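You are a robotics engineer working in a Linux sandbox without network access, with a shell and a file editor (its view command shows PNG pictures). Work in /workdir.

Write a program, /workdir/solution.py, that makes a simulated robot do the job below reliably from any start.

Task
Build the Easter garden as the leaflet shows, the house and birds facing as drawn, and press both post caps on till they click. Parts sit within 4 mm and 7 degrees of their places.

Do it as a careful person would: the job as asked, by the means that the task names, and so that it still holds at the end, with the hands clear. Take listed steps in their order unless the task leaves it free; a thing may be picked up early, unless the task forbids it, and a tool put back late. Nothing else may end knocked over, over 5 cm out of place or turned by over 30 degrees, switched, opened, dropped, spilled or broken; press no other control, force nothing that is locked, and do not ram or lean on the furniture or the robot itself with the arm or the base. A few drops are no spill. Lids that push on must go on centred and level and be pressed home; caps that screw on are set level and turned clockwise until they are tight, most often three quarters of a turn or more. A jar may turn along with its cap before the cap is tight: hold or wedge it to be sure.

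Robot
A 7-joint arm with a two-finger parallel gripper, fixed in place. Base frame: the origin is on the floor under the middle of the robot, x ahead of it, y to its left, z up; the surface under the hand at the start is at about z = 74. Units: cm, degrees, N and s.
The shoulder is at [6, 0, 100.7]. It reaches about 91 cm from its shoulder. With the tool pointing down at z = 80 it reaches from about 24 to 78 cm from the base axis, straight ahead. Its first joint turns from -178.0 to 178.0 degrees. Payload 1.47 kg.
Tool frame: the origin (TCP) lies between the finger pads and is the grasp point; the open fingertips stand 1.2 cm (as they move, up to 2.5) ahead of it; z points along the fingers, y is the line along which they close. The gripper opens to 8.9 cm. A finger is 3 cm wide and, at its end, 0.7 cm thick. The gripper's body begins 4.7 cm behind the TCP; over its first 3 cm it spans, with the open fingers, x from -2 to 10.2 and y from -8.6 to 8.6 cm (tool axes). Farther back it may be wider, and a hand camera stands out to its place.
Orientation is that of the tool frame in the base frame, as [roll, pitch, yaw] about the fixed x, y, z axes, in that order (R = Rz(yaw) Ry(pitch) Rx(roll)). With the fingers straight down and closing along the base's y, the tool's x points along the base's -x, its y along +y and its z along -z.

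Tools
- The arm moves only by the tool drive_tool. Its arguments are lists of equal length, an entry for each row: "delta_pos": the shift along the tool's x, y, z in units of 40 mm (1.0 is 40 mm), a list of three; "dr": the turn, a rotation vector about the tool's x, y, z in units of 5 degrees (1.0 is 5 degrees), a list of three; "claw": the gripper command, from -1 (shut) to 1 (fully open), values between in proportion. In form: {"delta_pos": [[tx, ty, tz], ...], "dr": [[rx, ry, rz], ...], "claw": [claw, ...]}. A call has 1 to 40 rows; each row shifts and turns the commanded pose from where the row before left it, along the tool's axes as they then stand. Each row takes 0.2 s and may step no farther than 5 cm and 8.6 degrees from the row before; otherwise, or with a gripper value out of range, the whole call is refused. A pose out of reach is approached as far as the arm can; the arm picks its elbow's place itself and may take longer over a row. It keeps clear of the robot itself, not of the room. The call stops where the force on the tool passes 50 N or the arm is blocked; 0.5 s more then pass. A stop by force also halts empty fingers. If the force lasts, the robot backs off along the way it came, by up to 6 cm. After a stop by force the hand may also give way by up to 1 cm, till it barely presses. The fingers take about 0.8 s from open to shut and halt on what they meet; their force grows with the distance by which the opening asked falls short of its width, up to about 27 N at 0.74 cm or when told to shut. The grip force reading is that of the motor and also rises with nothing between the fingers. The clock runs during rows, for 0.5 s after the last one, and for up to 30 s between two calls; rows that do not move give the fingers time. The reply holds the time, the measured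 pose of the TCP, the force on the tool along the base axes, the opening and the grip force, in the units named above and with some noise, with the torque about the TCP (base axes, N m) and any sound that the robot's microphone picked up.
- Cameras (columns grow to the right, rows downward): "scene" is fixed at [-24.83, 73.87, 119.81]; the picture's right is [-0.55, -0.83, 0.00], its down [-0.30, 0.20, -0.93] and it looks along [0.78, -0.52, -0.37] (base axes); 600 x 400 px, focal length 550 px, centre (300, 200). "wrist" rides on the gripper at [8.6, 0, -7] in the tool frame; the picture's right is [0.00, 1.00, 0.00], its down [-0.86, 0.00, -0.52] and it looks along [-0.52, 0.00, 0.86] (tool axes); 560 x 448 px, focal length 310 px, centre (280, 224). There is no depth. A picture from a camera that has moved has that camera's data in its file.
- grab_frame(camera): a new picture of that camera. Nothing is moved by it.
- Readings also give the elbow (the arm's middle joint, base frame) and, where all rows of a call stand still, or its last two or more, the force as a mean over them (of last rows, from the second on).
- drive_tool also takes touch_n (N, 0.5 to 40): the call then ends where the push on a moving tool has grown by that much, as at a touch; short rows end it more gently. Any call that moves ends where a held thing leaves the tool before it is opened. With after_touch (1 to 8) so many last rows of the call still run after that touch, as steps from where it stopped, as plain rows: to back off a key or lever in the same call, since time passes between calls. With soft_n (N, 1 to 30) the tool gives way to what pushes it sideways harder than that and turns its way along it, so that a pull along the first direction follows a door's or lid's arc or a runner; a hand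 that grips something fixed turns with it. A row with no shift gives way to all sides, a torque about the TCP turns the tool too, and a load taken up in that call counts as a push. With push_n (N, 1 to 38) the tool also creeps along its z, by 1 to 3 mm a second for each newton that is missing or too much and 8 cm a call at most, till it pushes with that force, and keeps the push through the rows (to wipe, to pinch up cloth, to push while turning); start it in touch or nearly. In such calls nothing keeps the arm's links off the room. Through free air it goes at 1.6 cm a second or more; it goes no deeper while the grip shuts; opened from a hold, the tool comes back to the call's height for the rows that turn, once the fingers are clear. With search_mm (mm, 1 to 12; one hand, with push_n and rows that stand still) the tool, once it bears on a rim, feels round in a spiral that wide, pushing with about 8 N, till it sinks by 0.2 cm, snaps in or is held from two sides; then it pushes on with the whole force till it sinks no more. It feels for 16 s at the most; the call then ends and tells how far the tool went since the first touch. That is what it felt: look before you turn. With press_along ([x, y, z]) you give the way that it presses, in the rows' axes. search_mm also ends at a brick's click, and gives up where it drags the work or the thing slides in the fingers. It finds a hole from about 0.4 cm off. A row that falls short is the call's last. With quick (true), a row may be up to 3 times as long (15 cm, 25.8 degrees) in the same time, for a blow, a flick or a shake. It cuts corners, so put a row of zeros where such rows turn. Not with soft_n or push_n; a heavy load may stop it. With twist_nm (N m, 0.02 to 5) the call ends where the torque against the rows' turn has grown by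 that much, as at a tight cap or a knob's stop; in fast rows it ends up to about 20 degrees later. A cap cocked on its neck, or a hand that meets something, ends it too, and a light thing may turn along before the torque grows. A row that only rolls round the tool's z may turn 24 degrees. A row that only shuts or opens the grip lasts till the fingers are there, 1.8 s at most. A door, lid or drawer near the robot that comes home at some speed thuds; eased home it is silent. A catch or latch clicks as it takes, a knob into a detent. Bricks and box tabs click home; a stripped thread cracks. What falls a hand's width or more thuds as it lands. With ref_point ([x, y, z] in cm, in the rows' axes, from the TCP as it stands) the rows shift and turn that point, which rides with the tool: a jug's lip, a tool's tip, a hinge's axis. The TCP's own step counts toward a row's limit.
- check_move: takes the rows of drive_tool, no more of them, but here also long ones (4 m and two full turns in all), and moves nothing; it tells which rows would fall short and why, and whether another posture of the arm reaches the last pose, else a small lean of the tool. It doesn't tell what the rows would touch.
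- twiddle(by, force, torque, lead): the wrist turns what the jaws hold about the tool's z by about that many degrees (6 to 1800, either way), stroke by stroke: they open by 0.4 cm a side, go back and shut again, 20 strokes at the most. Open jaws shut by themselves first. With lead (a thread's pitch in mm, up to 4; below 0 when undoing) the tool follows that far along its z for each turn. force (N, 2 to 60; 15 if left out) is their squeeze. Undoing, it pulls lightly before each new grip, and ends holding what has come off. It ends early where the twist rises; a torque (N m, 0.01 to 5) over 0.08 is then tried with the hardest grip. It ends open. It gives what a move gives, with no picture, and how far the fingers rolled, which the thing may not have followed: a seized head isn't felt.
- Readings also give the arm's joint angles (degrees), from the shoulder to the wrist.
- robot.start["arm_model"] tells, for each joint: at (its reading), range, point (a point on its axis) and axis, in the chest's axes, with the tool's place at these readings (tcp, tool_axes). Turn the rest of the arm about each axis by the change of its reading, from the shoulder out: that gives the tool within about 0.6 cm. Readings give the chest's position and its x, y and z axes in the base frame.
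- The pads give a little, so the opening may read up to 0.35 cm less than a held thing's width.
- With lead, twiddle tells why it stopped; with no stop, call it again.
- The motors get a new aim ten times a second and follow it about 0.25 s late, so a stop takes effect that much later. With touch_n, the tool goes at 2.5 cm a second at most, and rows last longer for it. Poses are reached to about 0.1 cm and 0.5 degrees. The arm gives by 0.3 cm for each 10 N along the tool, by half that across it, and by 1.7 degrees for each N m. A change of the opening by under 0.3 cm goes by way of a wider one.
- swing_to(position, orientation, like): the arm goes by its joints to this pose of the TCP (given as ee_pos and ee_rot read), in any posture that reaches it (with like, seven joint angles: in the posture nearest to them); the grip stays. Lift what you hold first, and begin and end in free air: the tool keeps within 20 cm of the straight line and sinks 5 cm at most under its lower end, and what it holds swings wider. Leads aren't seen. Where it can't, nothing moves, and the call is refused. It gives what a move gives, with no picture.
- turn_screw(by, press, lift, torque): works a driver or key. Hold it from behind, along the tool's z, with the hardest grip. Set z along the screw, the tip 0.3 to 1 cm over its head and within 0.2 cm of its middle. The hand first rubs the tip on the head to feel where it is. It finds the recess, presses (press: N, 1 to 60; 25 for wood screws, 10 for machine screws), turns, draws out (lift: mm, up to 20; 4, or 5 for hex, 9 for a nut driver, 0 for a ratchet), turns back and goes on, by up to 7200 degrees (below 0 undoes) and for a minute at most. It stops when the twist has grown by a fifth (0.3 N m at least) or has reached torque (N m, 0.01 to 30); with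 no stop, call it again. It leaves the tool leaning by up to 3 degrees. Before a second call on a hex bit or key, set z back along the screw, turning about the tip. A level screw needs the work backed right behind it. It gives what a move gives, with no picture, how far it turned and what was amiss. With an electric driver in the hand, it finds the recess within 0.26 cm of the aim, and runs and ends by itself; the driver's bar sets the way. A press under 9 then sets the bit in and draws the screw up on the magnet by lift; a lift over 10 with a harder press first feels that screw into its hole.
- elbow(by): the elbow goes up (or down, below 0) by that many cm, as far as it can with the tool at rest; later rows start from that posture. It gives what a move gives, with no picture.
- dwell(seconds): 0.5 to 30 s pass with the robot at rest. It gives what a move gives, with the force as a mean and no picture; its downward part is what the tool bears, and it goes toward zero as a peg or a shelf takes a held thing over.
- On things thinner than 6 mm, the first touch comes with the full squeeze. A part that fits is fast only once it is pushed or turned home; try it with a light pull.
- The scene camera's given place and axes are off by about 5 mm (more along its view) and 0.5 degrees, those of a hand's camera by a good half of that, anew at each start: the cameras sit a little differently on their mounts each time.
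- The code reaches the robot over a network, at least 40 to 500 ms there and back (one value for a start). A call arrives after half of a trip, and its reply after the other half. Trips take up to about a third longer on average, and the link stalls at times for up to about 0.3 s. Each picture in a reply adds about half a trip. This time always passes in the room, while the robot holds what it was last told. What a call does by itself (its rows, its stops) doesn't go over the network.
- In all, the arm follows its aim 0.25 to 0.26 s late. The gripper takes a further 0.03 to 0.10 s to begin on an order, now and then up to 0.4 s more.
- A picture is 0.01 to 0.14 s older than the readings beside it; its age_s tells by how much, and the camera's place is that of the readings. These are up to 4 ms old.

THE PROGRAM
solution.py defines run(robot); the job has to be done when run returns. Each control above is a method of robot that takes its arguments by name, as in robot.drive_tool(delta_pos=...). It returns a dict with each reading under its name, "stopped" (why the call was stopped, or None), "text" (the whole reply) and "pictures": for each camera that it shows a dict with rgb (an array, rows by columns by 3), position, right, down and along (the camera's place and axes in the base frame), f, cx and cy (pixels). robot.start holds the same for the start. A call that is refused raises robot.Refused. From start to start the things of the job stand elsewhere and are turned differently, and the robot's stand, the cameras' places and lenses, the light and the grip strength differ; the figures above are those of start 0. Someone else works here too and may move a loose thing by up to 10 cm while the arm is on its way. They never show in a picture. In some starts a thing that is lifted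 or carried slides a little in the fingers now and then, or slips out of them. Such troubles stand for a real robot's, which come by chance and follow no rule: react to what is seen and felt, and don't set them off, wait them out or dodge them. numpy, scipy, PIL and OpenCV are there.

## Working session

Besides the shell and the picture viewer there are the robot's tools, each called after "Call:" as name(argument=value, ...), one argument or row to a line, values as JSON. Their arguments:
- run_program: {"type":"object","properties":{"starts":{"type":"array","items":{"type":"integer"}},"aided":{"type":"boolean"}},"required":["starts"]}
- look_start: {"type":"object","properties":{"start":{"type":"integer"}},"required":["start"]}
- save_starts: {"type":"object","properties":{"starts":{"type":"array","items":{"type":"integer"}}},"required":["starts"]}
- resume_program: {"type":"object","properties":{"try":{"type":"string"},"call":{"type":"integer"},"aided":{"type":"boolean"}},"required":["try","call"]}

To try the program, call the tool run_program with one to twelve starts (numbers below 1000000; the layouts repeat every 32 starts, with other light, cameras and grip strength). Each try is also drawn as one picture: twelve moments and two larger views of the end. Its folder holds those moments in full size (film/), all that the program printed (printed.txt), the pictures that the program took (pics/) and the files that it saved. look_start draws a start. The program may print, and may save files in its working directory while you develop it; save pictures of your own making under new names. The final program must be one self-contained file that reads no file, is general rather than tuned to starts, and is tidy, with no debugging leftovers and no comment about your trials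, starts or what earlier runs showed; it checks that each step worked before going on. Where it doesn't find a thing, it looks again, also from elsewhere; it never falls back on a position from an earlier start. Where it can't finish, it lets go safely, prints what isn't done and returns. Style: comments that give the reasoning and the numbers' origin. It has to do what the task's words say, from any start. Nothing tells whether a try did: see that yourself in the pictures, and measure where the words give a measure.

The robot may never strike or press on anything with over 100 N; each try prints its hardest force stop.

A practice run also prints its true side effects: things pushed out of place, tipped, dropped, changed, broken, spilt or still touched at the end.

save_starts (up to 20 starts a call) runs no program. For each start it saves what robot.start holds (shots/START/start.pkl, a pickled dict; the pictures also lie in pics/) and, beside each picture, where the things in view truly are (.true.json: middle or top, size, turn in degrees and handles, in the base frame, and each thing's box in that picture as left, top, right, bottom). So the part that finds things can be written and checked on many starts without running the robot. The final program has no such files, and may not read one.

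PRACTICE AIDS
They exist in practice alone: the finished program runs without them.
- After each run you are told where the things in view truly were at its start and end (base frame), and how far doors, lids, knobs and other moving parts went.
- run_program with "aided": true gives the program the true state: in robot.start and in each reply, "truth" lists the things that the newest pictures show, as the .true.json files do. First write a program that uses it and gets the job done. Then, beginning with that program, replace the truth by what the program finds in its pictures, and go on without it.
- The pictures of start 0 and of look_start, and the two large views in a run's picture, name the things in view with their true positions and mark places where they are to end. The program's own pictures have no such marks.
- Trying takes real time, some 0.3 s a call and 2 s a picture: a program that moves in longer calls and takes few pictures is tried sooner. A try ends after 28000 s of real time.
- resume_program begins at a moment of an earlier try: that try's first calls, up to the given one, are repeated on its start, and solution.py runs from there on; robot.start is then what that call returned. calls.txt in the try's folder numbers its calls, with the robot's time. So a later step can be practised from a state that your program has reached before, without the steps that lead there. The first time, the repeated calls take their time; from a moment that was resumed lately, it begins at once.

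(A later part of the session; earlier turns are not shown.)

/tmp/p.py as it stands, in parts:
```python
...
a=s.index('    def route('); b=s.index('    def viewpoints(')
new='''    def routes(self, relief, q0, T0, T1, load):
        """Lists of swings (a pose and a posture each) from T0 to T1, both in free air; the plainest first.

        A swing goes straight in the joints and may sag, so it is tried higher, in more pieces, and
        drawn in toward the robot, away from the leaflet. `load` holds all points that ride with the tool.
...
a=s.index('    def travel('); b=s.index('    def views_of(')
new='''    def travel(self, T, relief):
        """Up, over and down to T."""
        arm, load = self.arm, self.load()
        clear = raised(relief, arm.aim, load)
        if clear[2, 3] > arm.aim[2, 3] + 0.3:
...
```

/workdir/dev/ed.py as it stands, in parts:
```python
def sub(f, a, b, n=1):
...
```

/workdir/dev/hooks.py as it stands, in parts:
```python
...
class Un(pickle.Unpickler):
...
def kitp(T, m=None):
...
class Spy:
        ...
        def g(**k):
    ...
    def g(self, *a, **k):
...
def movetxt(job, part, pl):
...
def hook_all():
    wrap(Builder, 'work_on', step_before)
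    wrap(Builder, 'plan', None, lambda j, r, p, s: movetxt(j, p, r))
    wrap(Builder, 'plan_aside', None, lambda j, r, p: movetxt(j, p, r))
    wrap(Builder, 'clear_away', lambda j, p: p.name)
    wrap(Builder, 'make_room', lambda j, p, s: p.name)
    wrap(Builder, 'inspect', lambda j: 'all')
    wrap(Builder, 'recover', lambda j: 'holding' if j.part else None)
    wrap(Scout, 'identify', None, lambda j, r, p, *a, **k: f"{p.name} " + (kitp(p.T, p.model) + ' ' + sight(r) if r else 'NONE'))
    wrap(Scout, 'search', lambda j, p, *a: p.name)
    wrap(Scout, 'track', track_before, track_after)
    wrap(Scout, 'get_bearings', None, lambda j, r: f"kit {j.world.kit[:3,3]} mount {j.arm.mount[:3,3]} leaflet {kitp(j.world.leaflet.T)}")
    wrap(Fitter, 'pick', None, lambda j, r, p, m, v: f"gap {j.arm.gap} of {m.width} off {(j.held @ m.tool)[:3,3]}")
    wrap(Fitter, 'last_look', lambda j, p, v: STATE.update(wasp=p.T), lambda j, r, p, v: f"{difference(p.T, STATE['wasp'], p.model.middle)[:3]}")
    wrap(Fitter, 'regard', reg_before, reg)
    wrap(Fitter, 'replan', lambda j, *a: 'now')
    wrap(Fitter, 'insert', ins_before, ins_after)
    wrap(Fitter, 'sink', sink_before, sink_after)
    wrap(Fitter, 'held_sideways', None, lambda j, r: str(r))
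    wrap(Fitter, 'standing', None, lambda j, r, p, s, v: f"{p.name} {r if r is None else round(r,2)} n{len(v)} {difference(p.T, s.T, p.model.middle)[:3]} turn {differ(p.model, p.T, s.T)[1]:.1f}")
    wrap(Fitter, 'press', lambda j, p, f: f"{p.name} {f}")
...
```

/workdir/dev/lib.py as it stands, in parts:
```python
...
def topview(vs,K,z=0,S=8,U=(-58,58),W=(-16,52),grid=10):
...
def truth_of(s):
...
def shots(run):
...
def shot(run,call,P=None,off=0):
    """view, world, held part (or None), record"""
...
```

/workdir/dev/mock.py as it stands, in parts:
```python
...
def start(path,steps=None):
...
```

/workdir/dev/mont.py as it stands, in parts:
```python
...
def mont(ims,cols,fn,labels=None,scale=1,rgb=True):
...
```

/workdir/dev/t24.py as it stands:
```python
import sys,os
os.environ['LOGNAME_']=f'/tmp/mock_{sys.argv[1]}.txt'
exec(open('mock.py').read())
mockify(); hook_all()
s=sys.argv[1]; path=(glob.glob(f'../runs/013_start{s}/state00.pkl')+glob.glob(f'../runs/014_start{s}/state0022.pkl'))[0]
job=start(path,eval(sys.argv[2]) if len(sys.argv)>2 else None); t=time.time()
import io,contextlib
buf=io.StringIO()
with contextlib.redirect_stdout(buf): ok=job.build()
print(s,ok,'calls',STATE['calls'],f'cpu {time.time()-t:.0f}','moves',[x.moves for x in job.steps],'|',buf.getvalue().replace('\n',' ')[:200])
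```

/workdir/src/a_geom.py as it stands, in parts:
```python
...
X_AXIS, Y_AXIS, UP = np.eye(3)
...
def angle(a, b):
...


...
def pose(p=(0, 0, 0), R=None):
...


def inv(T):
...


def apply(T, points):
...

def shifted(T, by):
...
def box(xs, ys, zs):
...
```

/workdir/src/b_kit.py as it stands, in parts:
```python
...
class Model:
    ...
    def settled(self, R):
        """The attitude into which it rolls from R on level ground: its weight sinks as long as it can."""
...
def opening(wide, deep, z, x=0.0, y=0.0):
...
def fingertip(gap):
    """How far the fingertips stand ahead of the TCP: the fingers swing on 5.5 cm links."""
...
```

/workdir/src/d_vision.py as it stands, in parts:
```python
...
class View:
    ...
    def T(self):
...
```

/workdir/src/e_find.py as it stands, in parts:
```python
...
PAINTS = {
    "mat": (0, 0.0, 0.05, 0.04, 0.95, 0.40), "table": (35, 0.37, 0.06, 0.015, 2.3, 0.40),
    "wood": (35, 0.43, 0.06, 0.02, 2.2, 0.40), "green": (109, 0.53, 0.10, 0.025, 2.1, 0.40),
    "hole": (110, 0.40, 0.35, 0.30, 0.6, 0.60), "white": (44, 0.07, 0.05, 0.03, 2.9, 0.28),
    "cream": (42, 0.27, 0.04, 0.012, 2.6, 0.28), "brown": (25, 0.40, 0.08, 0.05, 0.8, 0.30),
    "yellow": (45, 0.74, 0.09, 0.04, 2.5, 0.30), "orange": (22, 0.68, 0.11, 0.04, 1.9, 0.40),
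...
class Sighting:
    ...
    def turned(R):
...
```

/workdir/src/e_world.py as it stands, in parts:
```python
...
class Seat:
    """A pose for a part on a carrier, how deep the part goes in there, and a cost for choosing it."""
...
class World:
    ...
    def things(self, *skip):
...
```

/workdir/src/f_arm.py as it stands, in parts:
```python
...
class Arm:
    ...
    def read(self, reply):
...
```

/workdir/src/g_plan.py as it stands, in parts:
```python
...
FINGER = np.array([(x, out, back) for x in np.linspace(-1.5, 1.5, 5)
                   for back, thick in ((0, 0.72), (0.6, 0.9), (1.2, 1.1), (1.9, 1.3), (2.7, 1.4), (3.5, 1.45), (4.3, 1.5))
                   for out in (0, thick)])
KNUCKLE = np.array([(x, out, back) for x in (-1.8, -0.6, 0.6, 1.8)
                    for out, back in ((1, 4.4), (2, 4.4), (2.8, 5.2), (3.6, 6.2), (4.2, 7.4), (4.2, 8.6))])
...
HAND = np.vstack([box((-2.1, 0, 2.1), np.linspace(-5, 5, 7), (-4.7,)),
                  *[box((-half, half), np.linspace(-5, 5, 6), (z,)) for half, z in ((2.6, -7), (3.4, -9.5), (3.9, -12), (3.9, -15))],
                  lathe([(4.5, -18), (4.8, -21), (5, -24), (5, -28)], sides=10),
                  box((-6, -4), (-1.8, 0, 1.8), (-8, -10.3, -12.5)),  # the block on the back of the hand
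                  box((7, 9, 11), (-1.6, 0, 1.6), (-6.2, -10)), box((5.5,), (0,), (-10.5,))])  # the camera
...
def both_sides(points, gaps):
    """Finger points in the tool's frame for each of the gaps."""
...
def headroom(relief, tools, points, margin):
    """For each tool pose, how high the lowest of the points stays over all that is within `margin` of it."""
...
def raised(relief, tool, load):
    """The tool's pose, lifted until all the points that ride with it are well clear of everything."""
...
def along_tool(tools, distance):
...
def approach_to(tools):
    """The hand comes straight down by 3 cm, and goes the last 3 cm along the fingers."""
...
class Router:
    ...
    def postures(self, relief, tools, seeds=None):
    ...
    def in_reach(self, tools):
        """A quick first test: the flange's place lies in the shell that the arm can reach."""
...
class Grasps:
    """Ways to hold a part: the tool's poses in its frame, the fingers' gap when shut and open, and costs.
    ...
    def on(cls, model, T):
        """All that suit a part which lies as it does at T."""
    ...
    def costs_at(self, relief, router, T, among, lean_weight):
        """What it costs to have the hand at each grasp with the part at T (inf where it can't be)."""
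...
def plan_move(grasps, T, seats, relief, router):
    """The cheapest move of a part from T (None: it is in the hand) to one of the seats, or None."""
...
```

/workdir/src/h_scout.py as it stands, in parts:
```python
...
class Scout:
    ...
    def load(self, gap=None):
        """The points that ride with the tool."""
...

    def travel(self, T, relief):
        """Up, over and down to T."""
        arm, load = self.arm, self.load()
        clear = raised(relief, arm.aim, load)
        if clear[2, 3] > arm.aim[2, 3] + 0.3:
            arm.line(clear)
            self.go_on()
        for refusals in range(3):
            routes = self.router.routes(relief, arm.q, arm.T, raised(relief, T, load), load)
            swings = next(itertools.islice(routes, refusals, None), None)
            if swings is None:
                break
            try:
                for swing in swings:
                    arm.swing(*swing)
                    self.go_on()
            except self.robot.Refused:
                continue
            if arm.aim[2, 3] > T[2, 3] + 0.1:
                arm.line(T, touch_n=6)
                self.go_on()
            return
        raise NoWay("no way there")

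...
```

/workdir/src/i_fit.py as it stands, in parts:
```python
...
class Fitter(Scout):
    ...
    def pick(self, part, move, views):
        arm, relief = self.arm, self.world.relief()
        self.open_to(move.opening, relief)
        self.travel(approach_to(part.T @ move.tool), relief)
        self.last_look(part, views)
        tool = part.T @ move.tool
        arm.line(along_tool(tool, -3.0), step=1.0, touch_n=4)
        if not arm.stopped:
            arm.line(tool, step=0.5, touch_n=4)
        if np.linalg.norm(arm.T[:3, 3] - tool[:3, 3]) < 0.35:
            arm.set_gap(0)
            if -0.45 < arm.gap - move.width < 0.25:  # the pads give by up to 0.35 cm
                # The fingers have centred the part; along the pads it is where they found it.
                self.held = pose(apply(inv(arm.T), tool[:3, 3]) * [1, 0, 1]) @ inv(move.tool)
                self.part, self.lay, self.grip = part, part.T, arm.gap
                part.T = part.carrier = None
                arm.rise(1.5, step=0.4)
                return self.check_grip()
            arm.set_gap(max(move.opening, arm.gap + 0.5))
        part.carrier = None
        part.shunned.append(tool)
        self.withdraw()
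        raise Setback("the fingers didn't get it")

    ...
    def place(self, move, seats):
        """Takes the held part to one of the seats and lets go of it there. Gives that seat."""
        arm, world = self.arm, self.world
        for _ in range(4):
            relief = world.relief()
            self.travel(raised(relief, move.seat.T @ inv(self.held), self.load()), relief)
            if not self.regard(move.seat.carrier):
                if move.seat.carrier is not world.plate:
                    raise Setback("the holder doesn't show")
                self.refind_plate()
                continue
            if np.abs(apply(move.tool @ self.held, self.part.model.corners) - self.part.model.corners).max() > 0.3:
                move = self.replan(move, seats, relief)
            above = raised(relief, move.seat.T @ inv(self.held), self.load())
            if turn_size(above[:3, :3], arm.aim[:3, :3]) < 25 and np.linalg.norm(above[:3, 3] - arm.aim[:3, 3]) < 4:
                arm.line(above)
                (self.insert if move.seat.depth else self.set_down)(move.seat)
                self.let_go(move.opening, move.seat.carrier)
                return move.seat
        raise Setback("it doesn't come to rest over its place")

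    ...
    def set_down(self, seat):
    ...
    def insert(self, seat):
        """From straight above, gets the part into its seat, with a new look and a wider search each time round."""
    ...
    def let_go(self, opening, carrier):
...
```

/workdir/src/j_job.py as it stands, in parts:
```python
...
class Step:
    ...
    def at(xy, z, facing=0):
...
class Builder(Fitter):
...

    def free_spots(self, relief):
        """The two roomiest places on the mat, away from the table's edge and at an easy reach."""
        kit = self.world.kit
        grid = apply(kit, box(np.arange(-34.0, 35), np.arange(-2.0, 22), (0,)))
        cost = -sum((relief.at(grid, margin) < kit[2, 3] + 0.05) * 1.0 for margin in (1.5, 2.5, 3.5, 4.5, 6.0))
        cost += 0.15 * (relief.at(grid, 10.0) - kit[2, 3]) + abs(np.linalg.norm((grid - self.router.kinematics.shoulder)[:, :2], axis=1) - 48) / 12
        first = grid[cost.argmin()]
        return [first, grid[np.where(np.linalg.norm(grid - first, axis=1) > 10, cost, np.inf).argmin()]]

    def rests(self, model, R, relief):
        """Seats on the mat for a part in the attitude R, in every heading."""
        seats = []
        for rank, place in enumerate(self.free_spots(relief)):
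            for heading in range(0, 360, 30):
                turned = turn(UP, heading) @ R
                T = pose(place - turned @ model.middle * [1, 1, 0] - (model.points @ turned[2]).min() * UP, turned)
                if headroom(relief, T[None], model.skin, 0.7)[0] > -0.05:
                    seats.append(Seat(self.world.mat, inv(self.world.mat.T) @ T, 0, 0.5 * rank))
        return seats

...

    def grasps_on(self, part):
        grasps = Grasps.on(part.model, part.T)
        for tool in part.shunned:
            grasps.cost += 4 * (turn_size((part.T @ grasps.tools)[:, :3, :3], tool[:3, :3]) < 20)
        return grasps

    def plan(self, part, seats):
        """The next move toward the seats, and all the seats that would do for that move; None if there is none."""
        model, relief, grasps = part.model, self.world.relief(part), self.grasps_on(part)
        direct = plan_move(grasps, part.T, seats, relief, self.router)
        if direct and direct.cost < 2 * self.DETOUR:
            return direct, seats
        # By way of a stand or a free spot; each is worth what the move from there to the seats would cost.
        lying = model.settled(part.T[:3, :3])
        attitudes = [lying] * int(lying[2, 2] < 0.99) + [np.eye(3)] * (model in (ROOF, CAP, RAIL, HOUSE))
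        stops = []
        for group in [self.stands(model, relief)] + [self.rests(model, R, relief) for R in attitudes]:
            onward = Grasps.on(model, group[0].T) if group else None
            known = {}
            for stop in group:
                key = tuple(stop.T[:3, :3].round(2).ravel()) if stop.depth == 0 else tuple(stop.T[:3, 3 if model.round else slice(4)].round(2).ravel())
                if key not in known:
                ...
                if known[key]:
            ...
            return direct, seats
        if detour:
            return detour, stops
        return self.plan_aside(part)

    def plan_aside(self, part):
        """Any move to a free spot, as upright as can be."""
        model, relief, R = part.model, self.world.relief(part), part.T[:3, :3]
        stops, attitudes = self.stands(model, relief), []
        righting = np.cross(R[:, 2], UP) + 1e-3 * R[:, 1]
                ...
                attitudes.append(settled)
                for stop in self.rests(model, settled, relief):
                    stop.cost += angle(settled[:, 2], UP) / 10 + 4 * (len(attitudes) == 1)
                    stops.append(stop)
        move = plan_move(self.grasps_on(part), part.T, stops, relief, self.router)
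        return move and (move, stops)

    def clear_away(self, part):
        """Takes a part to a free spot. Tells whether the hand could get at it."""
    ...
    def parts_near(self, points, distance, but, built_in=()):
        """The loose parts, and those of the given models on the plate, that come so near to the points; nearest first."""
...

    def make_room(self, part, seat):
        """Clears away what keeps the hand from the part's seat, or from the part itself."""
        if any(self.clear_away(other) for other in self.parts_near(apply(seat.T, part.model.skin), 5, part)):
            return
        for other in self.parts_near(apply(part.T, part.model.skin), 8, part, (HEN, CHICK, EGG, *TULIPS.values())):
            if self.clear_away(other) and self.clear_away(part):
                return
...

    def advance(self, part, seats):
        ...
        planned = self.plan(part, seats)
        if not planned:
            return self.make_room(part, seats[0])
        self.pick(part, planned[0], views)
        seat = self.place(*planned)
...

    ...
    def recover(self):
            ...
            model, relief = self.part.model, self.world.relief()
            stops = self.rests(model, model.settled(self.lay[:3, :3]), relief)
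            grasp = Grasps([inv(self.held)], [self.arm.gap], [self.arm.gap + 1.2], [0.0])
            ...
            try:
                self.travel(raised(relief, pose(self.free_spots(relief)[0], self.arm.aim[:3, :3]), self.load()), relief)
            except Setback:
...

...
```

View /workdir/runs/016_start4/film.png

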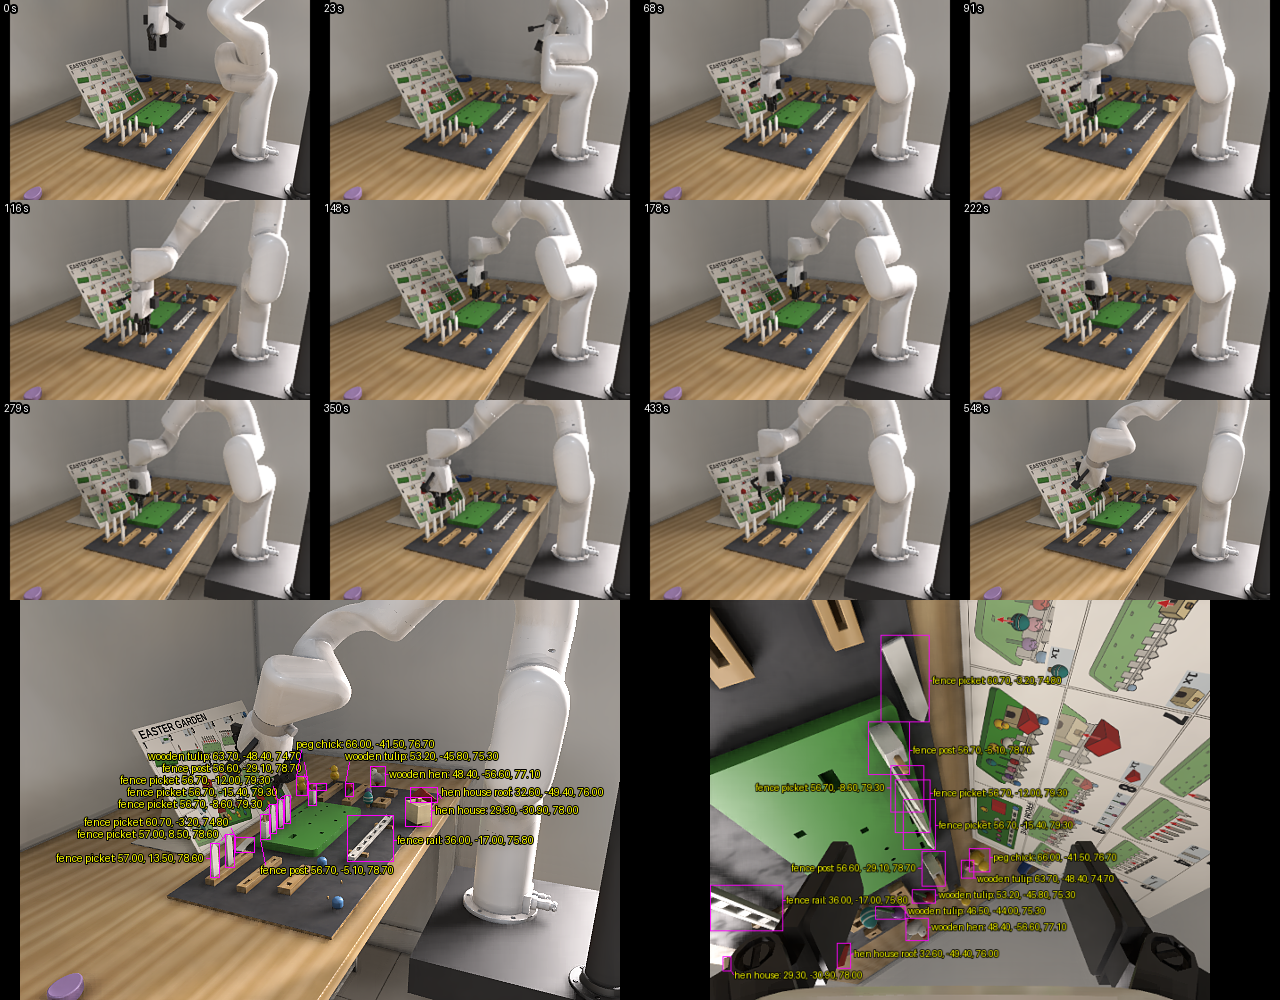

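```bash
cd /workdir && cat dev/t25.py; ls runs/016_start4/*.pkl; cat > dev/t27.py <<'EOF'
import sys,os
os.environ['LOGNAME_']='/tmp/x.txt'
exec(open('mock.py').read())
def diag(job,part):
    relief=job.world.relief(part); g=Grasps.on(part.model,part.T); tools=part.T@g.tools
    lean=angle(tools[:,:3,2],-UP); a=(lean<85); r=a&job.router.in_reach(tools)
    h=r&(headroom(relief,tools,HAND,1.2)>.6); k=h&(headroom(relief,tools,both_sides(KNUCKLE,g.opening),.5)>.3)
    f0=r&(headroom(relief,tools,both_sides(FINGER,g.opening),0)>.1); f=k&f0
    c=np.isfinite(g.costs_at(relief,job.router,part.T,a,0.7))
    ik=0
    if c.any():
        q,good=job.router.postures(relief,approach_to(tools[c])); q,re=job.router.postures(relief,tools[c],q); ik=(good&re).sum()
    sh=job.router.kinematics.shoulder; m=apply(part.T,part.model.middle)
    print(f'{part.name:13s}',kitp(part.T,part.model),f'r {np.linalg.norm((m-sh)[:2]):.0f}','all',len(tools),'reach',r.sum(),'hand',h.sum(),'knuck',k.sum(),'fing only',f0.sum(),'all',f.sum(),'appr',c.sum(),'ik',ik)
if __name__=='__main__':
  for s in range(13):
    path=(glob.glob(f'../runs/013_start{s}/state00.pkl')+glob.glob(f'../runs/014_start{s}/state0022.pkl'))[0]
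    job=start(path); print('--',s,'leaflet',kitp(job.world.leaflet.T), 'shoulder',apply(inv(job.world.kit),job.router.kinematics.shoulder))
    for p in job.world.parts[9:]:
        if p.T is None: print(p.name,'UNSEEN'); continue
        m=apply(p.T,p.model.middle)
        relief=job.world.relief(p); g=Grasps.on(p.model,p.T); c=g.cost+g.costs_at(relief,job.router,p.T,np.isfinite(g.cost),.7)
        if c.min()>4 or np.linalg.norm((m-job.router.kinematics.shoulder)[:2])>76: diag(job,p)
  job=start('../runs/016_start4/state0227.pkl'); print(kitp(job.world.leaflet.T))
  for p in job.world.parts[:9]:
    if p.carrier is None: diag(job,p)
EOF
cd dev && OMP_NUM_THREADS=1 python3 t27.py
```

```text
exec(open('mock.py').read())
def draw(W,kin,S=4.6):
    im=np.full((int(72*S),int(104*S),3),200,np.uint8); K=inv(W.kit)
    px=lambda p:(np.c_[p[:,0]+48,56-p[:,1]]*S).round().astype(np.int32)
    for t in W.things():
        for s in t.model.bulk:
            h,sat,_,_,l,_=PAINTS[s.paint]; c=cv2.cvtColor(np.float32([[[h,sat,min(255,l*90)]]]),cv2.COLOR_HSV2RGB)[0,0]
            cv2.fillConvexPoly(im,cv2.convexHull(px(apply(K@t.T,s.points))),c.tolist())
    sh=apply(K,kin.shoulder[None])
    for r in (60,70,80): cv2.circle(im,tuple(px(sh)[0].tolist()),int(r*S),(255,0,0),1)
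    return im
if __name__=='__main__':
    ims=[];L=[]
    for s in (0,1,2,3,4,5,6,7,8,9,11,12):
        st=Un(open(f'../runs/013_start{s}/state00.pkl','rb')).load(); ims.append(draw(st['world'],st['kin'])); L.append(f"{s} {[p.name for p in st['world'].parts if p.T is None]}")
    mont(ims,3,'../v/a.png',L)
runs/016_start4/pics.pkl
runs/016_start4/state0022.pkl
runs/016_start4/state0057.pkl
runs/016_start4/state0106.pkl
runs/016_start4/state0139.pkl
runs/016_start4/state0164.pkl
runs/016_start4/state0195.pkl
runs/016_start4/state0204.pkl
runs/016_start4/state0218.pkl
runs/016_start4/state0227.pkl
runs/016_start4/state0234.pkl
runs/016_start4/state0243.pkl
runs/016_start4/state0250.pkl
runs/016_start4/state0259.pkl
runs/016_start4/state0266.pkl
runs/016_start4/state0275.pkl
-- 0 leaflet [10.47 28.27 -0.6 ] tilt 0 yaw -1 shoulder [ -7.8  -41.73  26.07]
roof          [12.15 -8.59  1.12] tilt 10 yaw 0 r 39 all 1620 reach 1620 hand 778 knuck 777 fing only 74 all 46 appr 32 ik 32
chick UNSEEN
red tulip     [ 8.11 -4.37  0.63] tilt 82 yaw -97 r 41 all 3172 reach 3172 hand 1566 knuck 1241 fing only 22 all 18 appr 17 ik 17
pink tulip UNSEEN
purple tulip  [37.33 24.74  0.4 ] tilt 89 yaw -3 r 80 all 3204 reach 1102 hand 287 knuck 256 fing only 30 all 12 appr 12 ik 8
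-- 1 leaflet [-9.71 29.49 -0.6 ] tilt 0 yaw 1 shoulder [-16.98 -29.9   26.07]
red tulip     [38.07 13.17  0.7 ] tilt 83 yaw 31 r 70 all 3224 reach 1730 hand 657 knuck 329 fing only 64 all 40 appr 35 ik 33
pink tulip    [26.15 24.22  0.79] tilt 83 yaw -68 r 69 all 3224 reach 1892 hand 1094 knuck 989 fing only 54 all 39 appr 31 ik 29
purple tulip  [14.37 -6.47  0.41] tilt 89 yaw 148 r 39 all 3204 reach 3204 hand 1682 knuck 1584 fing only 80 all 61 appr 60 ik 57
-- 2 leaflet [ 1.06 29.27 -0.6 ] tilt 0 yaw 1 shoulder [  2.16 -36.78  26.14]
hen           [30.52 35.85  2.46] tilt 0 yaw -132 r 78 all 1676 reach 326 hand 0 knuck 0 fing only 296 all 0 appr 0 ik 0
cap           [-25.24   2.8    1.02] tilt 18 yaw 128 r 48 all 9720 reach 9522 hand 2236 knuck 1646 fing only 240 all 83 appr 81 ik 77
red tulip     [6.27 3.11 0.72] tilt 83 yaw 70 r 40 all 3220 reach 3220 hand 1432 knuck 1070 fing only 66 all 45 appr 43 ik 43
-- 3 leaflet [-0.34 28.14 -0.6 ] tilt 0 yaw 1 shoulder [ -6.95 -29.98  26.08]
roof          [30.91  1.02  1.41] tilt 0 yaw -180 r 49 all 1620 reach 1620 hand 914 knuck 895 fing only 4 all 4 appr 0 ik 0
house UNSEEN
hen           [20.76 10.86  1.26] tilt 90 yaw -139 r 49 all 950 reach 950 hand 447 knuck 310 fing only 0 all 0 appr 0 ik 0
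purple tulip  [ 9.72 -3.76  0.68] tilt 82 yaw 140 r 31 all 3246 reach 3214 hand 1615 knuck 1412 fing only 52 all 36 appr 36 ik 36
-- 4 leaflet [-1.66 29.99 -0.6 ] tilt 0 yaw -0 shoulder [-17.09 -30.01  25.99]
chick         [36.26 24.87  2.78] tilt 0 yaw 93 r 77 all 4314 reach 1606 hand 665 knuck 665 fing only 1110 all 537 appr 524 ik 492
red tulip     [28.86 17.2   0.67] tilt 82 yaw 108 r 66 all 3194 reach 2048 hand 1137 knuck 996 fing only 8 all 6 appr 6 ik 6
pink tulip    [31.3  27.88  0.14] tilt 83 yaw 92 r 75 all 3238 reach 1194 hand 306 knuck 289 fing only 58 all 14 appr 12 ik 7
purple tulip  [27.04 10.49  0.67] tilt 82 yaw -75 r 60 all 3192 reach 2316 hand 1153 knuck 1098 fing only 20 all 11 appr 11 ik 10
-- 5 leaflet [-2.32 31.47 -0.6 ] tilt 0 yaw 7 shoulder [-17.03 -29.96  26.08]
egg           [26.56  9.78  1.25] tilt 85 yaw -19 r 59 all 2430 reach 1768 hand 1019 knuck 969 fing only 2 all 1 appr 0 ik 0
red tulip     [39.09 27.04 -0.  ] tilt 81 yaw 13 r 80 all 3196 reach 814 hand 337 knuck 308 fing only 20 all 6 appr 6 ik 0
purple tulip  [31.53  8.94  0.71] tilt 82 yaw 71 r 62 all 3184 reach 2494 hand 1478 knuck 1304 fing only 40 all 35 appr 33 ik 31
-- 6 leaflet [-8.36 29.63 -0.6 ] tilt 0 yaw 6 shoulder [ -2.78 -36.68  26.07]
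hen           [36.41 33.83  2.45] tilt 0 yaw 129 r 81 all 1676 reach 336 hand 224 knuck 224 fing only 326 all 224 appr 221 ik 200
red tulip     [26.78  5.86  0.74] tilt 83 yaw -140 r 52 all 3242 reach 3050 hand 1674 knuck 1499 fing only 0 all 0 appr 0 ik 0
pink tulip    [26.99  0.6   0.69] tilt 82 yaw 80 r 48 all 3216 reach 3216 hand 1137 knuck 1020 fing only 12 all 8 appr 8 ik 8
-- 7 leaflet [-9.4  30.19 -0.6 ] tilt 0 yaw 3 shoulder [ -2.78 -36.77  26.17]
hen           [40.25 26.88  2.52] tilt 0 yaw -52 r 77 all 1676 reach 386 hand 226 knuck 226 fing only 378 all 226 appr 226 ik 214
cap           [-34.67  27.03   0.36] tilt 0 yaw -67 r 71 all 9720 reach 5234 hand 586 knuck 578 fing only 102 all 21 appr 21 ik 19
-- 8 leaflet [-2.53 32.   -0.6 ] tilt 0 yaw 4 shoulder [ -7.8  -36.77  26.04]
chick         [37.04 31.62  0.61] tilt 96 yaw -179 r 82 all 1136 reach 522 hand 254 knuck 250 fing only 84 all 47 appr 44 ik 42
red tulip     [17.16 10.06  0.71] tilt 83 yaw 35 r 53 all 3232 reach 3154 hand 1632 knuck 1378 fing only 28 all 20 appr 20 ik 20
pink tulip    [21.   11.71  0.74] tilt 83 yaw 167 r 56 all 3228 reach 3228 hand 1694 knuck 1496 fing only 0 all 0 appr 0 ik 0
-- 9 leaflet [-10.86  29.81  -0.6 ] tilt 0 yaw -5 shoulder [ -7.77 -46.8   26.17]
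house UNSEEN
egg           [37.51 22.61  2.22] tilt 0 yaw 132 r 83 all 9720 reach 1876 hand 571 knuck 571 fing only 1512 all 503 appr 482 ik 378
red tulip     [26.49 27.65  0.09] tilt 83 yaw 92 r 82 all 3236 reach 510 hand 3 knuck 0 fing only 0 all 0 appr 0 ik 0
purple tulip  [18.23 24.52  0.66] tilt 81 yaw -54 r 76 all 3240 reach 1328 hand 640 knuck 597 fing only 46 all 35 appr 29 ik 27
-- 10 leaflet [-6.93 30.79 -0.6 ] tilt 0 yaw -5 shoulder [-12.05 -24.92  26.  ]
pink tulip    [29.11 18.65  0.79] tilt 83 yaw -100 r 60 all 3242 reach 2726 hand 1708 knuck 1551 fing only 22 all 19 appr 19 ik 18
-- 11 leaflet [-11.7   28.08  -0.6 ] tilt 0 yaw 0 shoulder [ -2.77 -36.74  26.1 ]
egg           [37.3  36.04  0.56] tilt 84 yaw -25 r 83 all 2430 reach 842 hand 336 knuck 318 fing only 52 all 29 appr 24 ik 19
red tulip     [37.99 20.28  0.38] tilt 90 yaw 63 r 70 all 3206 reach 1718 hand 910 knuck 867 fing only 24 all 18 appr 16 ik 12
pink tulip    [31.08 17.19  0.74] tilt 83 yaw 102 r 64 all 3184 reach 2198 hand 1197 knuck 1091 fing only 16 all 15 appr 15 ik 15
purple tulip  [29.85  7.68  0.76] tilt 83 yaw 129 r 55 all 3238 reach 2588 hand 1099 knuck 1018 fing only 28 all 24 appr 24 ik 24
-- 12 leaflet [ 0.27 30.17 -0.6 ] tilt 0 yaw 4 shoulder [ -7.82 -41.75  26.08]
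roof          [ 3.56 -7.9   1.18] tilt 10 yaw 87 r 36 all 1620 reach 1620 hand 925 knuck 921 fing only 0 all 0 appr 0 ik 0
hen           [37.37 19.69  3.18] tilt 0 yaw -164 r 76 all 1676 reach 708 hand 440 knuck 440 fing only 680 all 430 appr 426 ik 414
chick         [35.9  27.51  2.18] tilt 11 yaw 26 r 82 all 4290 reach 1264 hand 330 knuck 329 fing only 464 all 188 appr 176 ik 138
cap           [-0.45 -7.94  0.45] tilt 42 yaw 96 r 35 all 2430 reach 2430 hand 1301 knuck 1113 fing only 8 all 6 appr 4 ik 4
red tulip     [18.17 15.76  0.79] tilt 84 yaw 124 r 63 all 3196 reach 2166 hand 674 knuck 487 fing only 8 all 2 appr 2 ik 2
[-1.72 30.   -0.6 ] tilt 0 yaw -0
picket        [-13.73  24.7    0.28] tilt 90 yaw -82 r 55 all 3150 reach 3150 hand 17 knuck 5 fing only 0 all 0 appr 0 ik 0
```

```bash
cd /workdir/dev && cat > t28.py <<'EOF'
import sys,os
os.environ['LOGNAME_']='/tmp/x.txt'
exec(open('mock.py').read())
def draw(W,c,S=18,H=11):
    im=np.full((int(2*H*S),int(2*H*S),3),200,np.uint8); K=inv(W.kit)
    px=lambda p:(np.c_[p[:,0]-c[0]+H,c[1]+H-p[:,1]]*S).round().astype(np.int32)
    for t in W.things():
        for s in sorted(t.model.bulk,key=lambda s:apply(t.T,s.middle)[2]):
            h,sat,_,_,l,_=PAINTS[s.paint]; col=cv2.cvtColor(np.float32([[[h,sat,min(255,l*90)]]]),cv2.COLOR_HSV2RGB)[0,0]
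            P=cv2.convexHull(px(apply(K@t.T,s.points))); cv2.fillConvexPoly(im,P,col.tolist()); cv2.polylines(im,[P],True,(0,0,0))
    return im
if __name__=='__main__':
  ims=[];L=[]
  for s,n in ((2,'hen'),(3,'roof'),(3,'hen'),(5,'egg'),(5,'red tulip'),(6,'red tulip'),(8,'pink tulip'),(9,'red tulip'),(12,'roof')):
    W=Un(open(f'../runs/013_start{s}/state00.pkl','rb')).load()['world']; p=[p for p in W.parts if p.name==n][0]
    ims.append(draw(W,apply(inv(W.kit)@p.T,p.model.middle))); L.append(f'{s} {n}')
  mont(ims,3,'../v/a.png',L)
EOF
OMP_NUM_THREADS=1 python3 t28.py && echo ok
```

```text
ok
```

View /workdir/v/a.png

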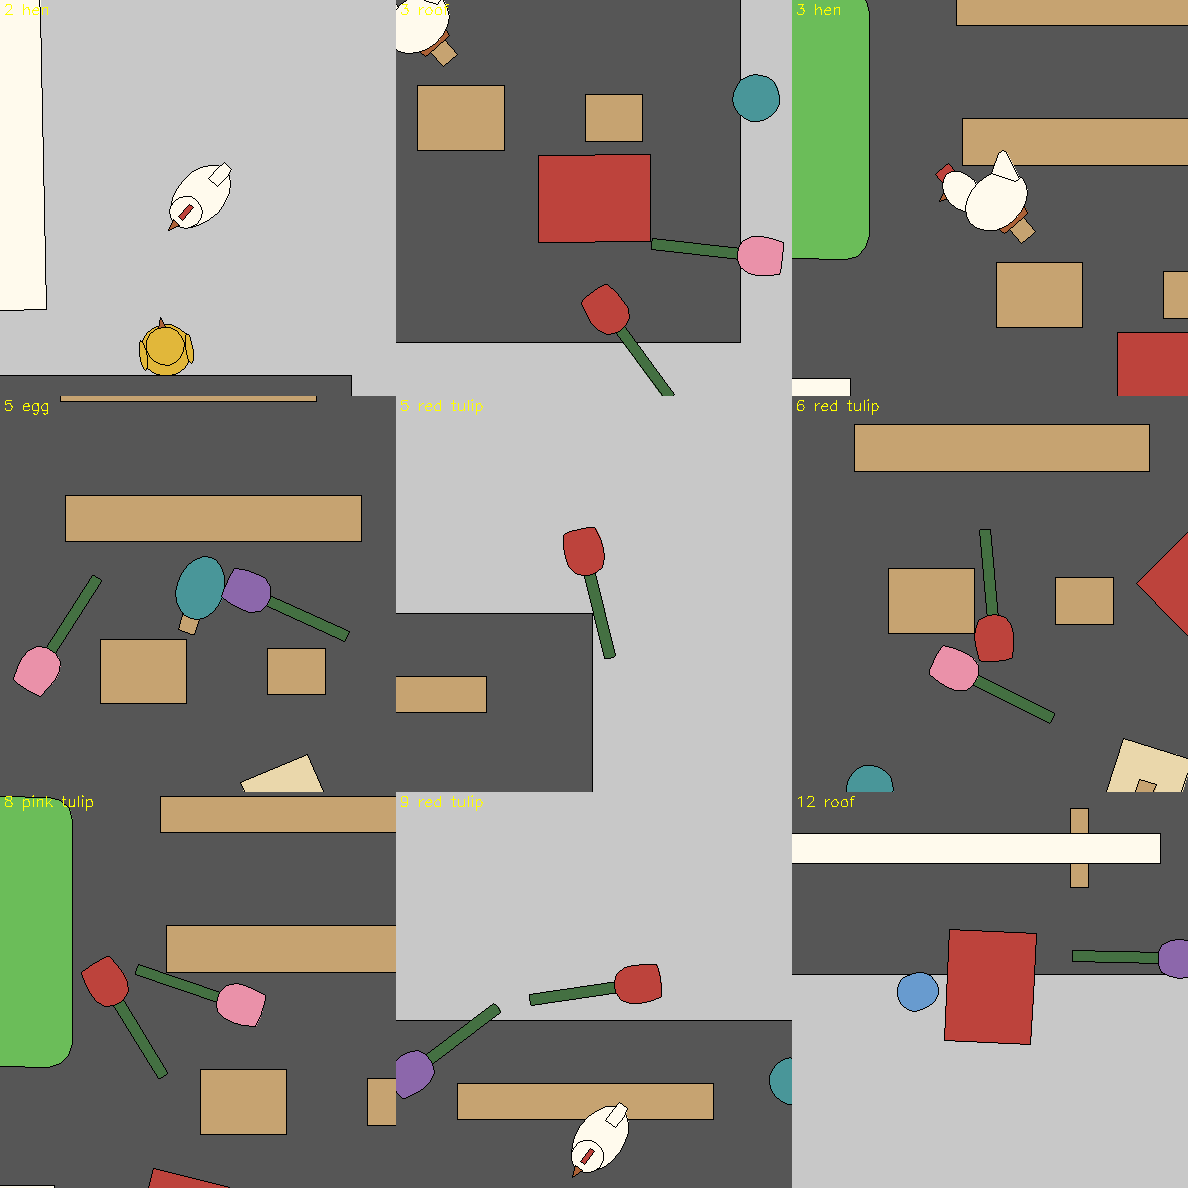

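```bash
cd /workdir && sed -i "s#'src/#'#" /tmp/e1.py && python3 /tmp/e1.py; cat > dev/t29.py <<'EOF'
import sys,os
os.environ['LOGNAME_']='/tmp/x.txt'
exec(open('mock.py').read())
def rough(job,p):
    t=time.time(); relief=job.world.relief(p); g=Grasps.anyhow(p.model,p.T,relief,job.router,job.rng); t1=time.time()
    c=g.costs_at(relief,job.router,p.T,np.isfinite(g.cost),.7)
    stops=[Seat(s.carrier,shifted(s.on_carrier,.5*UP),0,s.cost) for s in job.rests(p.model,p.T[:3,:3],relief)]
    m=plan_move(g,p.T,stops,relief,job.router)
    print(p.name,len(g.tools),'room',np.isfinite(c).sum(),movetxt(job,p,m and (m,)),f'{t1-t:.1f} {time.time()-t1:.1f}')
    return m
if __name__=='__main__':
  for s,n in ((2,'hen'),(3,'roof'),(3,'hen'),(5,'egg'),(5,'red tulip'),(6,'red tulip'),(8,'pink tulip'),(9,'red tulip'),(12,'roof')):
    job=start(f'../runs/013_start{s}/state00.pkl'); p=[p for p in job.world.parts if p.name==n][0]; rough(job,p)
  job=start('../runs/016_start4/state0227.pkl')
  for p in job.world.parts[:9]:
    if p.carrier is None: rough(job,p)
EOF
cd dev; OMP_NUM_THREADS=1 python3 t29.py
```

```text
hen 6469 room 2778 to mat [-34.05  -1.83   0.45] tilt 0 yaw -72 cost 0.3 w 3.067108154296875 open 3.9 lean 14/14 cam [0.2 1.  0.2] [-0.7  0.6  0.2] tcp [0.59 0.37 3.81] 2.2 12.0
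roof 714 room 636 to mat [-34.   -0.    0.5] tilt 0 yaw -30 cost 0.5 w 4.8949689865112305 open 5.7 lean 2/2 cam [1. 0. 0.] [-0.9  0.5  0. ] tcp [-0.21 -0.03  3.77] 1.5 2.7
hen 1994 room 1735 to mat [-36.97   0.83   1.95] tilt 90 yaw 71 cost 0.8 w 4.479912757873535 open 5.3 lean 16/16 cam [ 0.8 -0.6  0. ] [-1.   0.2  0. ] tcp [-0.47  1.92  3.32] 1.8 8.4
egg 1277 room 1097 to mat [-33.53  -2.18   1.59] tilt 85 yaw 11 cost 2.8 w 2.546938896179199 open 3.5 lean 17/17 cam [0.6 0.8 0. ] [0.2 1.  0. ] tcp [-0.63 -2.58  1.22] 1.8 4.2
red tulip 2405 room 1740 to mat [-37.43   1.01   0.8 ] tilt 81 yaw -107 cost 1.4 w 2.544529438018799 open 3.3 lean 24/24 cam [-0.2 -0.9 -0.4] [-0.6  0.7 -0.4] tcp [-0.24 -2.2   6.43] 1.5 4.8
red tulip 955 room 718 to mat [-36.95  -2.06   0.82] tilt 83 yaw -20 cost 2.4 w 2.136503219604492 open 3.0 lean 22/22 cam [0.  1.  0.2] [-0.9 -0.5  0.2] tcp [-2.69  0.43  5.63] 1.3 2.0
pink tulip 1615 room 1362 to mat [29.15  1.41  0.87] tilt 83 yaw 77 cost 1.8 w 2.74639892578125 open 4.4 lean 22/22 cam [0.6 0.8 0.1] [ 0.8 -0.6  0.1] tcp [ 2.36 -0.07  7.06] 1.4 4.5
red tulip 666 room 218 to mat [-34.53   1.56   0.88] tilt 83 yaw 2 cost 3.3 w 2.6362390518188477 open 3.5 lean 32/32 cam [-0.6 -0.6 -0.5] [-0.6  0.6 -0.5] tcp [-2.06  1.71  5.98] 0.9 1.1
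roof 1265 room 1161 to mat [18.99 -1.76  1.07] tilt 10 yaw 87 cost 0.9 w 5.045927047729492 open 5.9 lean 10/10 cam [ 0.1  1.  -0. ] [ 0.1  1.  -0. ] tcp [ 0.86 -0.34  3.36] 1.5 5.1
picket 122 room 50 to mat [18.94 -4.41  0.82] tilt 90 yaw -52 cost 4.5 w 2.0282516479492188 open 2.9 lean 4/4 cam [1.  0.3 0.1] [0.7 0.7 0.1] tcp [ 0.04 -2.45  0.33] 1.3 0.4
```

```bash
cd /workdir && cat > /tmp/e2.py <<'EOF'
import sys; sys.path.insert(0,'/workdir/dev')
from ed import sub
sub('g_plan.py','''        tools = inv(T) @ along_tool(tips, -fingertip(width))
        return cls(tools[fits], width[fits], opening[fits], (6 * slope + 1.5 * shallow)[fits], rough=True)
''','''        every = cls(inv(T) @ along_tool(tips, -fingertip(width)), width, opening, 6 * slope + 1.5 * shallow)
        best = np.argsort(every.cost + every.costs_at(relief, router, T, fits, 0.7))[:min(400, fits.sum())]
        best = best[fits[best]]
        return cls(every.tools[best], width[best], opening[best], every.cost[best], rough=True)
''')
sub('i_fit.py','''            if -0.45 < arm.gap - move.width < 0.25:  # the pads give by up to 0.35 cm
''','''            # The pads give by up to 0.35 cm; in a rough pinch the part may turn a narrower side to them.
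            if (0.25 if move.rough else move.width - 0.45) < arm.gap < move.width + 0.25:
''')
sub('i_fit.py','''        arm, world = self.arm, self.world
        for _ in range(4):
''','''        arm, world = self.arm, self.world
        if move.rough:  # how it hangs isn't known, so it gets 2 cm more room and is set down by touch alone
            relief = world.relief()
            self.travel(shifted(raised(relief, move.seat.T @ move.tool, self.load()), 2 * UP), relief, 2)
            self.set_down(move.seat)
            self.let_go(move.opening, move.seat.carrier)
            return move.seat
        for _ in range(4):
''')
sub('h_scout.py','''    def travel(self, T, relief):
        """Up, over and down to T."""
        arm, load = self.arm, self.load()
''','''    def travel(self, T, relief, sag=0.0):
        """Up, over and down to T. What the hand holds may hang lower than thought by `sag`."""
        arm, load = self.arm, self.load()
        load = np.vstack([load, load[len(HAND):] - sag * arm.aim[2, :3]]) if sag else load
''')
sub('j_job.py','''    def free_spots(self, relief):
        """The two roomiest places on the mat, away from the table's edge and at an easy reach."""
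        kit = self.world.kit
        grid = apply(kit, box(np.arange(-34.0, 35), np.arange(-2.0, 22), (0,)))
        cost = -sum((relief.at(grid, margin) < kit[2, 3] + 0.05) * 1.0 for margin in (1.5, 2.5, 3.5, 4.5, 6.0))
        cost += 0.15 * (relief.at(grid, 10.0) - kit[2, 3]) + abs(np.linalg.norm((grid - self.router.kinematics.shoulder)[:, :2], axis=1) - 48) / 12
''','''    def free_spots(self, relief, start):
        """The two roomiest places on the mat: away from its edges, at an easy reach and not far from `start`."""
        kit = self.world.kit
        grid = apply(kit, box(np.arange(-32.0, 33), np.arange(-1.0, 20), (0,)))
        reach = np.linalg.norm((grid - self.router.kinematics.shoulder)[:, :2], axis=1)
        cost = -sum((relief.at(grid, margin) < kit[2, 3] + 0.05) * 1.0 for margin in (1.5, 2.5, 3.5, 4.5, 6.0))
        cost += 0.1 * (relief.at(grid, 10.0) - kit[2, 3]) + ((reach - 48) / 16) ** 2 + np.linalg.norm(grid - start, axis=1) / 40
''')
sub('j_job.py','''    def rests(self, model, R, relief):
        """Seats on the mat for a part in the attitude R, in every heading."""
        seats = []
        for rank, place in enumerate(self.free_spots(relief)):
''','''    def rests(self, model, R, relief, start, lift=0.0):
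        """Seats on the mat (or by `lift` over it) for a part in the attitude R, in every heading."""
        seats = []
        for rank, place in enumerate(self.free_spots(relief, start)):
''')
sub('j_job.py','''T = pose(place - turned @ model.middle * [1, 1, 0] - (model.points @ turned[2]).min() * UP, turned)''',
 '''T = pose(place - turned @ model.middle * [1, 1, 0] + (lift - (model.points @ turned[2]).min()) * UP, turned)''')
sub('j_job.py','''    def grasps_on(self, part):
        grasps = Grasps.on(part.model, part.T)
''','''    def grasps_on(self, part, relief, rough=False):
        grasps = Grasps.anyhow(part.model, part.T, relief, self.router, self.rng) if rough else Grasps.on(part.model, part.T)
''')
sub('j_job.py','''        model, relief, grasps = part.model, self.world.relief(part), self.grasps_on(part)
        direct = plan_move(grasps, part.T, seats, relief, self.router)
        if direct and direct.cost < 2 * self.DETOUR:
            return direct, seats
''','''        model, relief = part.model, self.world.relief(part)
        grasps = self.grasps_on(part, relief)
        direct = plan_move(grasps, part.T, seats, relief, self.router)
        if direct and direct.cost < 2 * self.DETOUR:
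            return direct, seats
        if not (direct or plan_move(grasps, None, [Seat(part, np.eye(4))], relief, self.router)):
            return None  # it can't even be picked up
''')
sub('j_job.py','''[self.rests(model, R, relief) for R in attitudes]''','''[self.rests(model, R, relief, part.T[:3, 3]) for R in attitudes]''')
sub('j_job.py','''        if detour:
            return detour, stops
        return self.plan_aside(part)

    def plan_aside(self, part):
        """Any move to a free spot, as upright as can be."""
        model, relief, R = part.model, self.world.relief(part), part.T[:3, :3]
''','''        return detour and (detour, stops)

    def plan_aside(self, part):
        """Any move into the open: with a proper hold as upright as can be, or else roughly, as it lies."""
        model, relief, R, start = part.model, self.world.relief(part), part.T[:3, :3], part.T[:3, 3]
''')
sub('j_job.py','''                for stop in self.rests(model, settled, relief):
''','''                for stop in self.rests(model, settled, relief, start):
''')
sub('j_job.py','''        move = plan_move(self.grasps_on(part), part.T, stops, relief, self.router)
        return move and (move, stops)
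''','''        move = plan_move(self.grasps_on(part, relief), part.T, stops, relief, self.router)
        if move is None:
            stops = self.rests(model, R, relief, start, 0.5)
            move = plan_move(self.grasps_on(part, relief, rough=True), part.T, stops, relief, self.router)
        return move and (move, stops)
''')
sub('j_job.py','''    def make_room(self, part, seat):
        """Clears away what keeps the hand from the part's seat, or from the part itself."""
        if any(self.clear_away(other) for other in self.parts_near(apply(seat.T, part.model.skin), 5, part)):
            return
        for other in''','''    def make_room(self, part):
        """Clears away what keeps the hand from a part, even if that was already built in."""
        for other in''')
sub('j_job.py','''        if not planned:
            return self.make_room(part, seats[0])
''','''        if not planned and any(self.clear_away(other) for other in self.parts_near(apply(seats[0].T, part.model.skin), 5, part)):
            return None
        planned = planned or self.plan_aside(part)
        if not planned:
            return self.make_room(part)
''')
sub('j_job.py','''stops = self.rests(model, model.settled(self.lay[:3, :3]), relief)''','''stops = self.rests(model, model.settled(self.lay[:3, :3]), relief, self.arm.T[:3, 3])''')
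sub('j_job.py','''pose(self.free_spots(relief)[0], self.arm.aim''','''pose(self.free_spots(relief, self.arm.T[:3, 3])[0], self.arm.aim''')
EOF
python3 /tmp/e2.py && sed -i "s/wrap(Builder, 'make_room', lambda j, p, s: p.name)/wrap(Builder, 'make_room', lambda j, p: p.name)/; s/return f\"to {m.seat.carrier.name} {kitp(m.seat.T)} cost {m.cost:.1f} w {m.width} /return f\"{'ROUGH ' * m.rough}to {m.seat.carrier.name} {kitp(m.seat.T)} cost {m.cost:.1f} w {m.width:.2f} /" dev/hooks.py && cd dev && cat > runmock.sh <<'EOF'
#!/bin/bash
# runmock.sh script "starts" args
export OMP_NUM_THREADS=1
echo $2 | tr ' ' '\n' | xargs -P 2 -I{} timeout 560 python3 $1 {} $3
EOF
chmod +x runmock.sh && time ./runmock.sh t24.py "2 5 6 8 9 11 12 3" "list(range(9,20))"
```

```text
5 True calls 331 cpu 69 moves [1, 1, 1, 1, 2, 1, 1, 1, 2, 1, 2] | 
2 True calls 319 cpu 92 moves [1, 2, 1, 1, 1, 1, 1, 2, 1, 1, 1] | 
6 True calls 362 cpu 49 moves [1, 1, 1, 1, 2, 2, 2, 2, 1, 1, 1] | 
9 False calls 72 cpu 13 moves [1, 1, 10, 0, 0, 0, 0, 0, 0, 0, 0] | The house: unknown. The house: unknown. The house: unknown. The house: unknown. The house: unknown. The house: unknown. The house: unknown. The house: unknown. The house: unknown. The house: unknown. 
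8 True calls 372 cpu 99 moves [1, 1, 1, 1, 2, 2, 2, 1, 1, 3, 1] | 
12 True calls 293 cpu 62 moves [1, 1, 1, 1, 2, 1, 1, 1, 1, 1, 1] | 
3 False calls 68 cpu 9 moves [1, 1, 10, 0, 0, 0, 0, 0, 0, 0, 0] | The house: unknown. The house: unknown. The house: unknown. The house: unknown. The house: unknown. The house: unknown. The house: unknown. The house: unknown. The house: unknown. The house: unknown. 
11 True calls 359 cpu 137 moves [1, 2, 1, 1, 2, 2, 1, 1, 1, 1, 2] | 
real	4m29.997s
user	8m36.638s
sys	0m12.089s
```

```bash
cd /workdir/dev && cat > t30.py <<'EOF'
from lib import *
ims=[];L=[]
for run in ('13s3','13s9','13s0'):
    P=shots(run); calls=[c for c in P if P[c]['cam']=='wrist']; last=P[max(calls)]
    vs=[shot(run,c,P)[0] for c in calls]
    for v in vs: v.mount[:]=last['mount']
    K=last['snap']['things'][0][2]
    ims.append(topview(vs,K,z=0,S=7)); L.append(run)
    for t in truth_of(int(run[3:])):
        if 'house' in t['name'] or 'tulip' in t['name'] or 'chick' in t['name']: print(run,t['name'],apply(inv(K),t['centre']).round(1),t['tilt'])
mont(ims,2,'../v/a.png',L)
EOF
OMP_NUM_THREADS=1 python3 t30.py
```

```text
13s3 hen house [47.4 14.5  2.8] 0
13s3 hen house roof [31.   1.   1.4] 0
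13s3 wooden tulip [33.2 -7.2  0.5] 78
13s3 wooden tulip [37.8 -1.8  0.4] 89
13s3 wooden tulip [ 9.7 -3.7  0.7] 83
13s3 peg chick [32.8 25.9  2.7] 0
13s9 hen house [45.3  0.1  1.4] 90
13s9 hen house roof [20.3 -4.9  1.5] 0
13s9 wooden tulip [26.5 27.5  0.1] 83
13s9 wooden tulip [32.4  8.4  0.7] 83
13s9 wooden tulip [18.4 24.5  0.7] 81
13s9 peg chick [11.8 -6.5  2.8] 0
13s0 hen house [34.2 -0.9  3.4] 0
13s0 hen house roof [12.2 -8.6  1.2] 9
13s0 wooden tulip [ 8.1 -4.3  0.7] 83
13s0 wooden tulip [26.2 30.2  0.1] 83
13s0 wooden tulip [37.4 24.6  0.4] 89
13s0 peg chick [24.6 -9.9  2.1] 0
```

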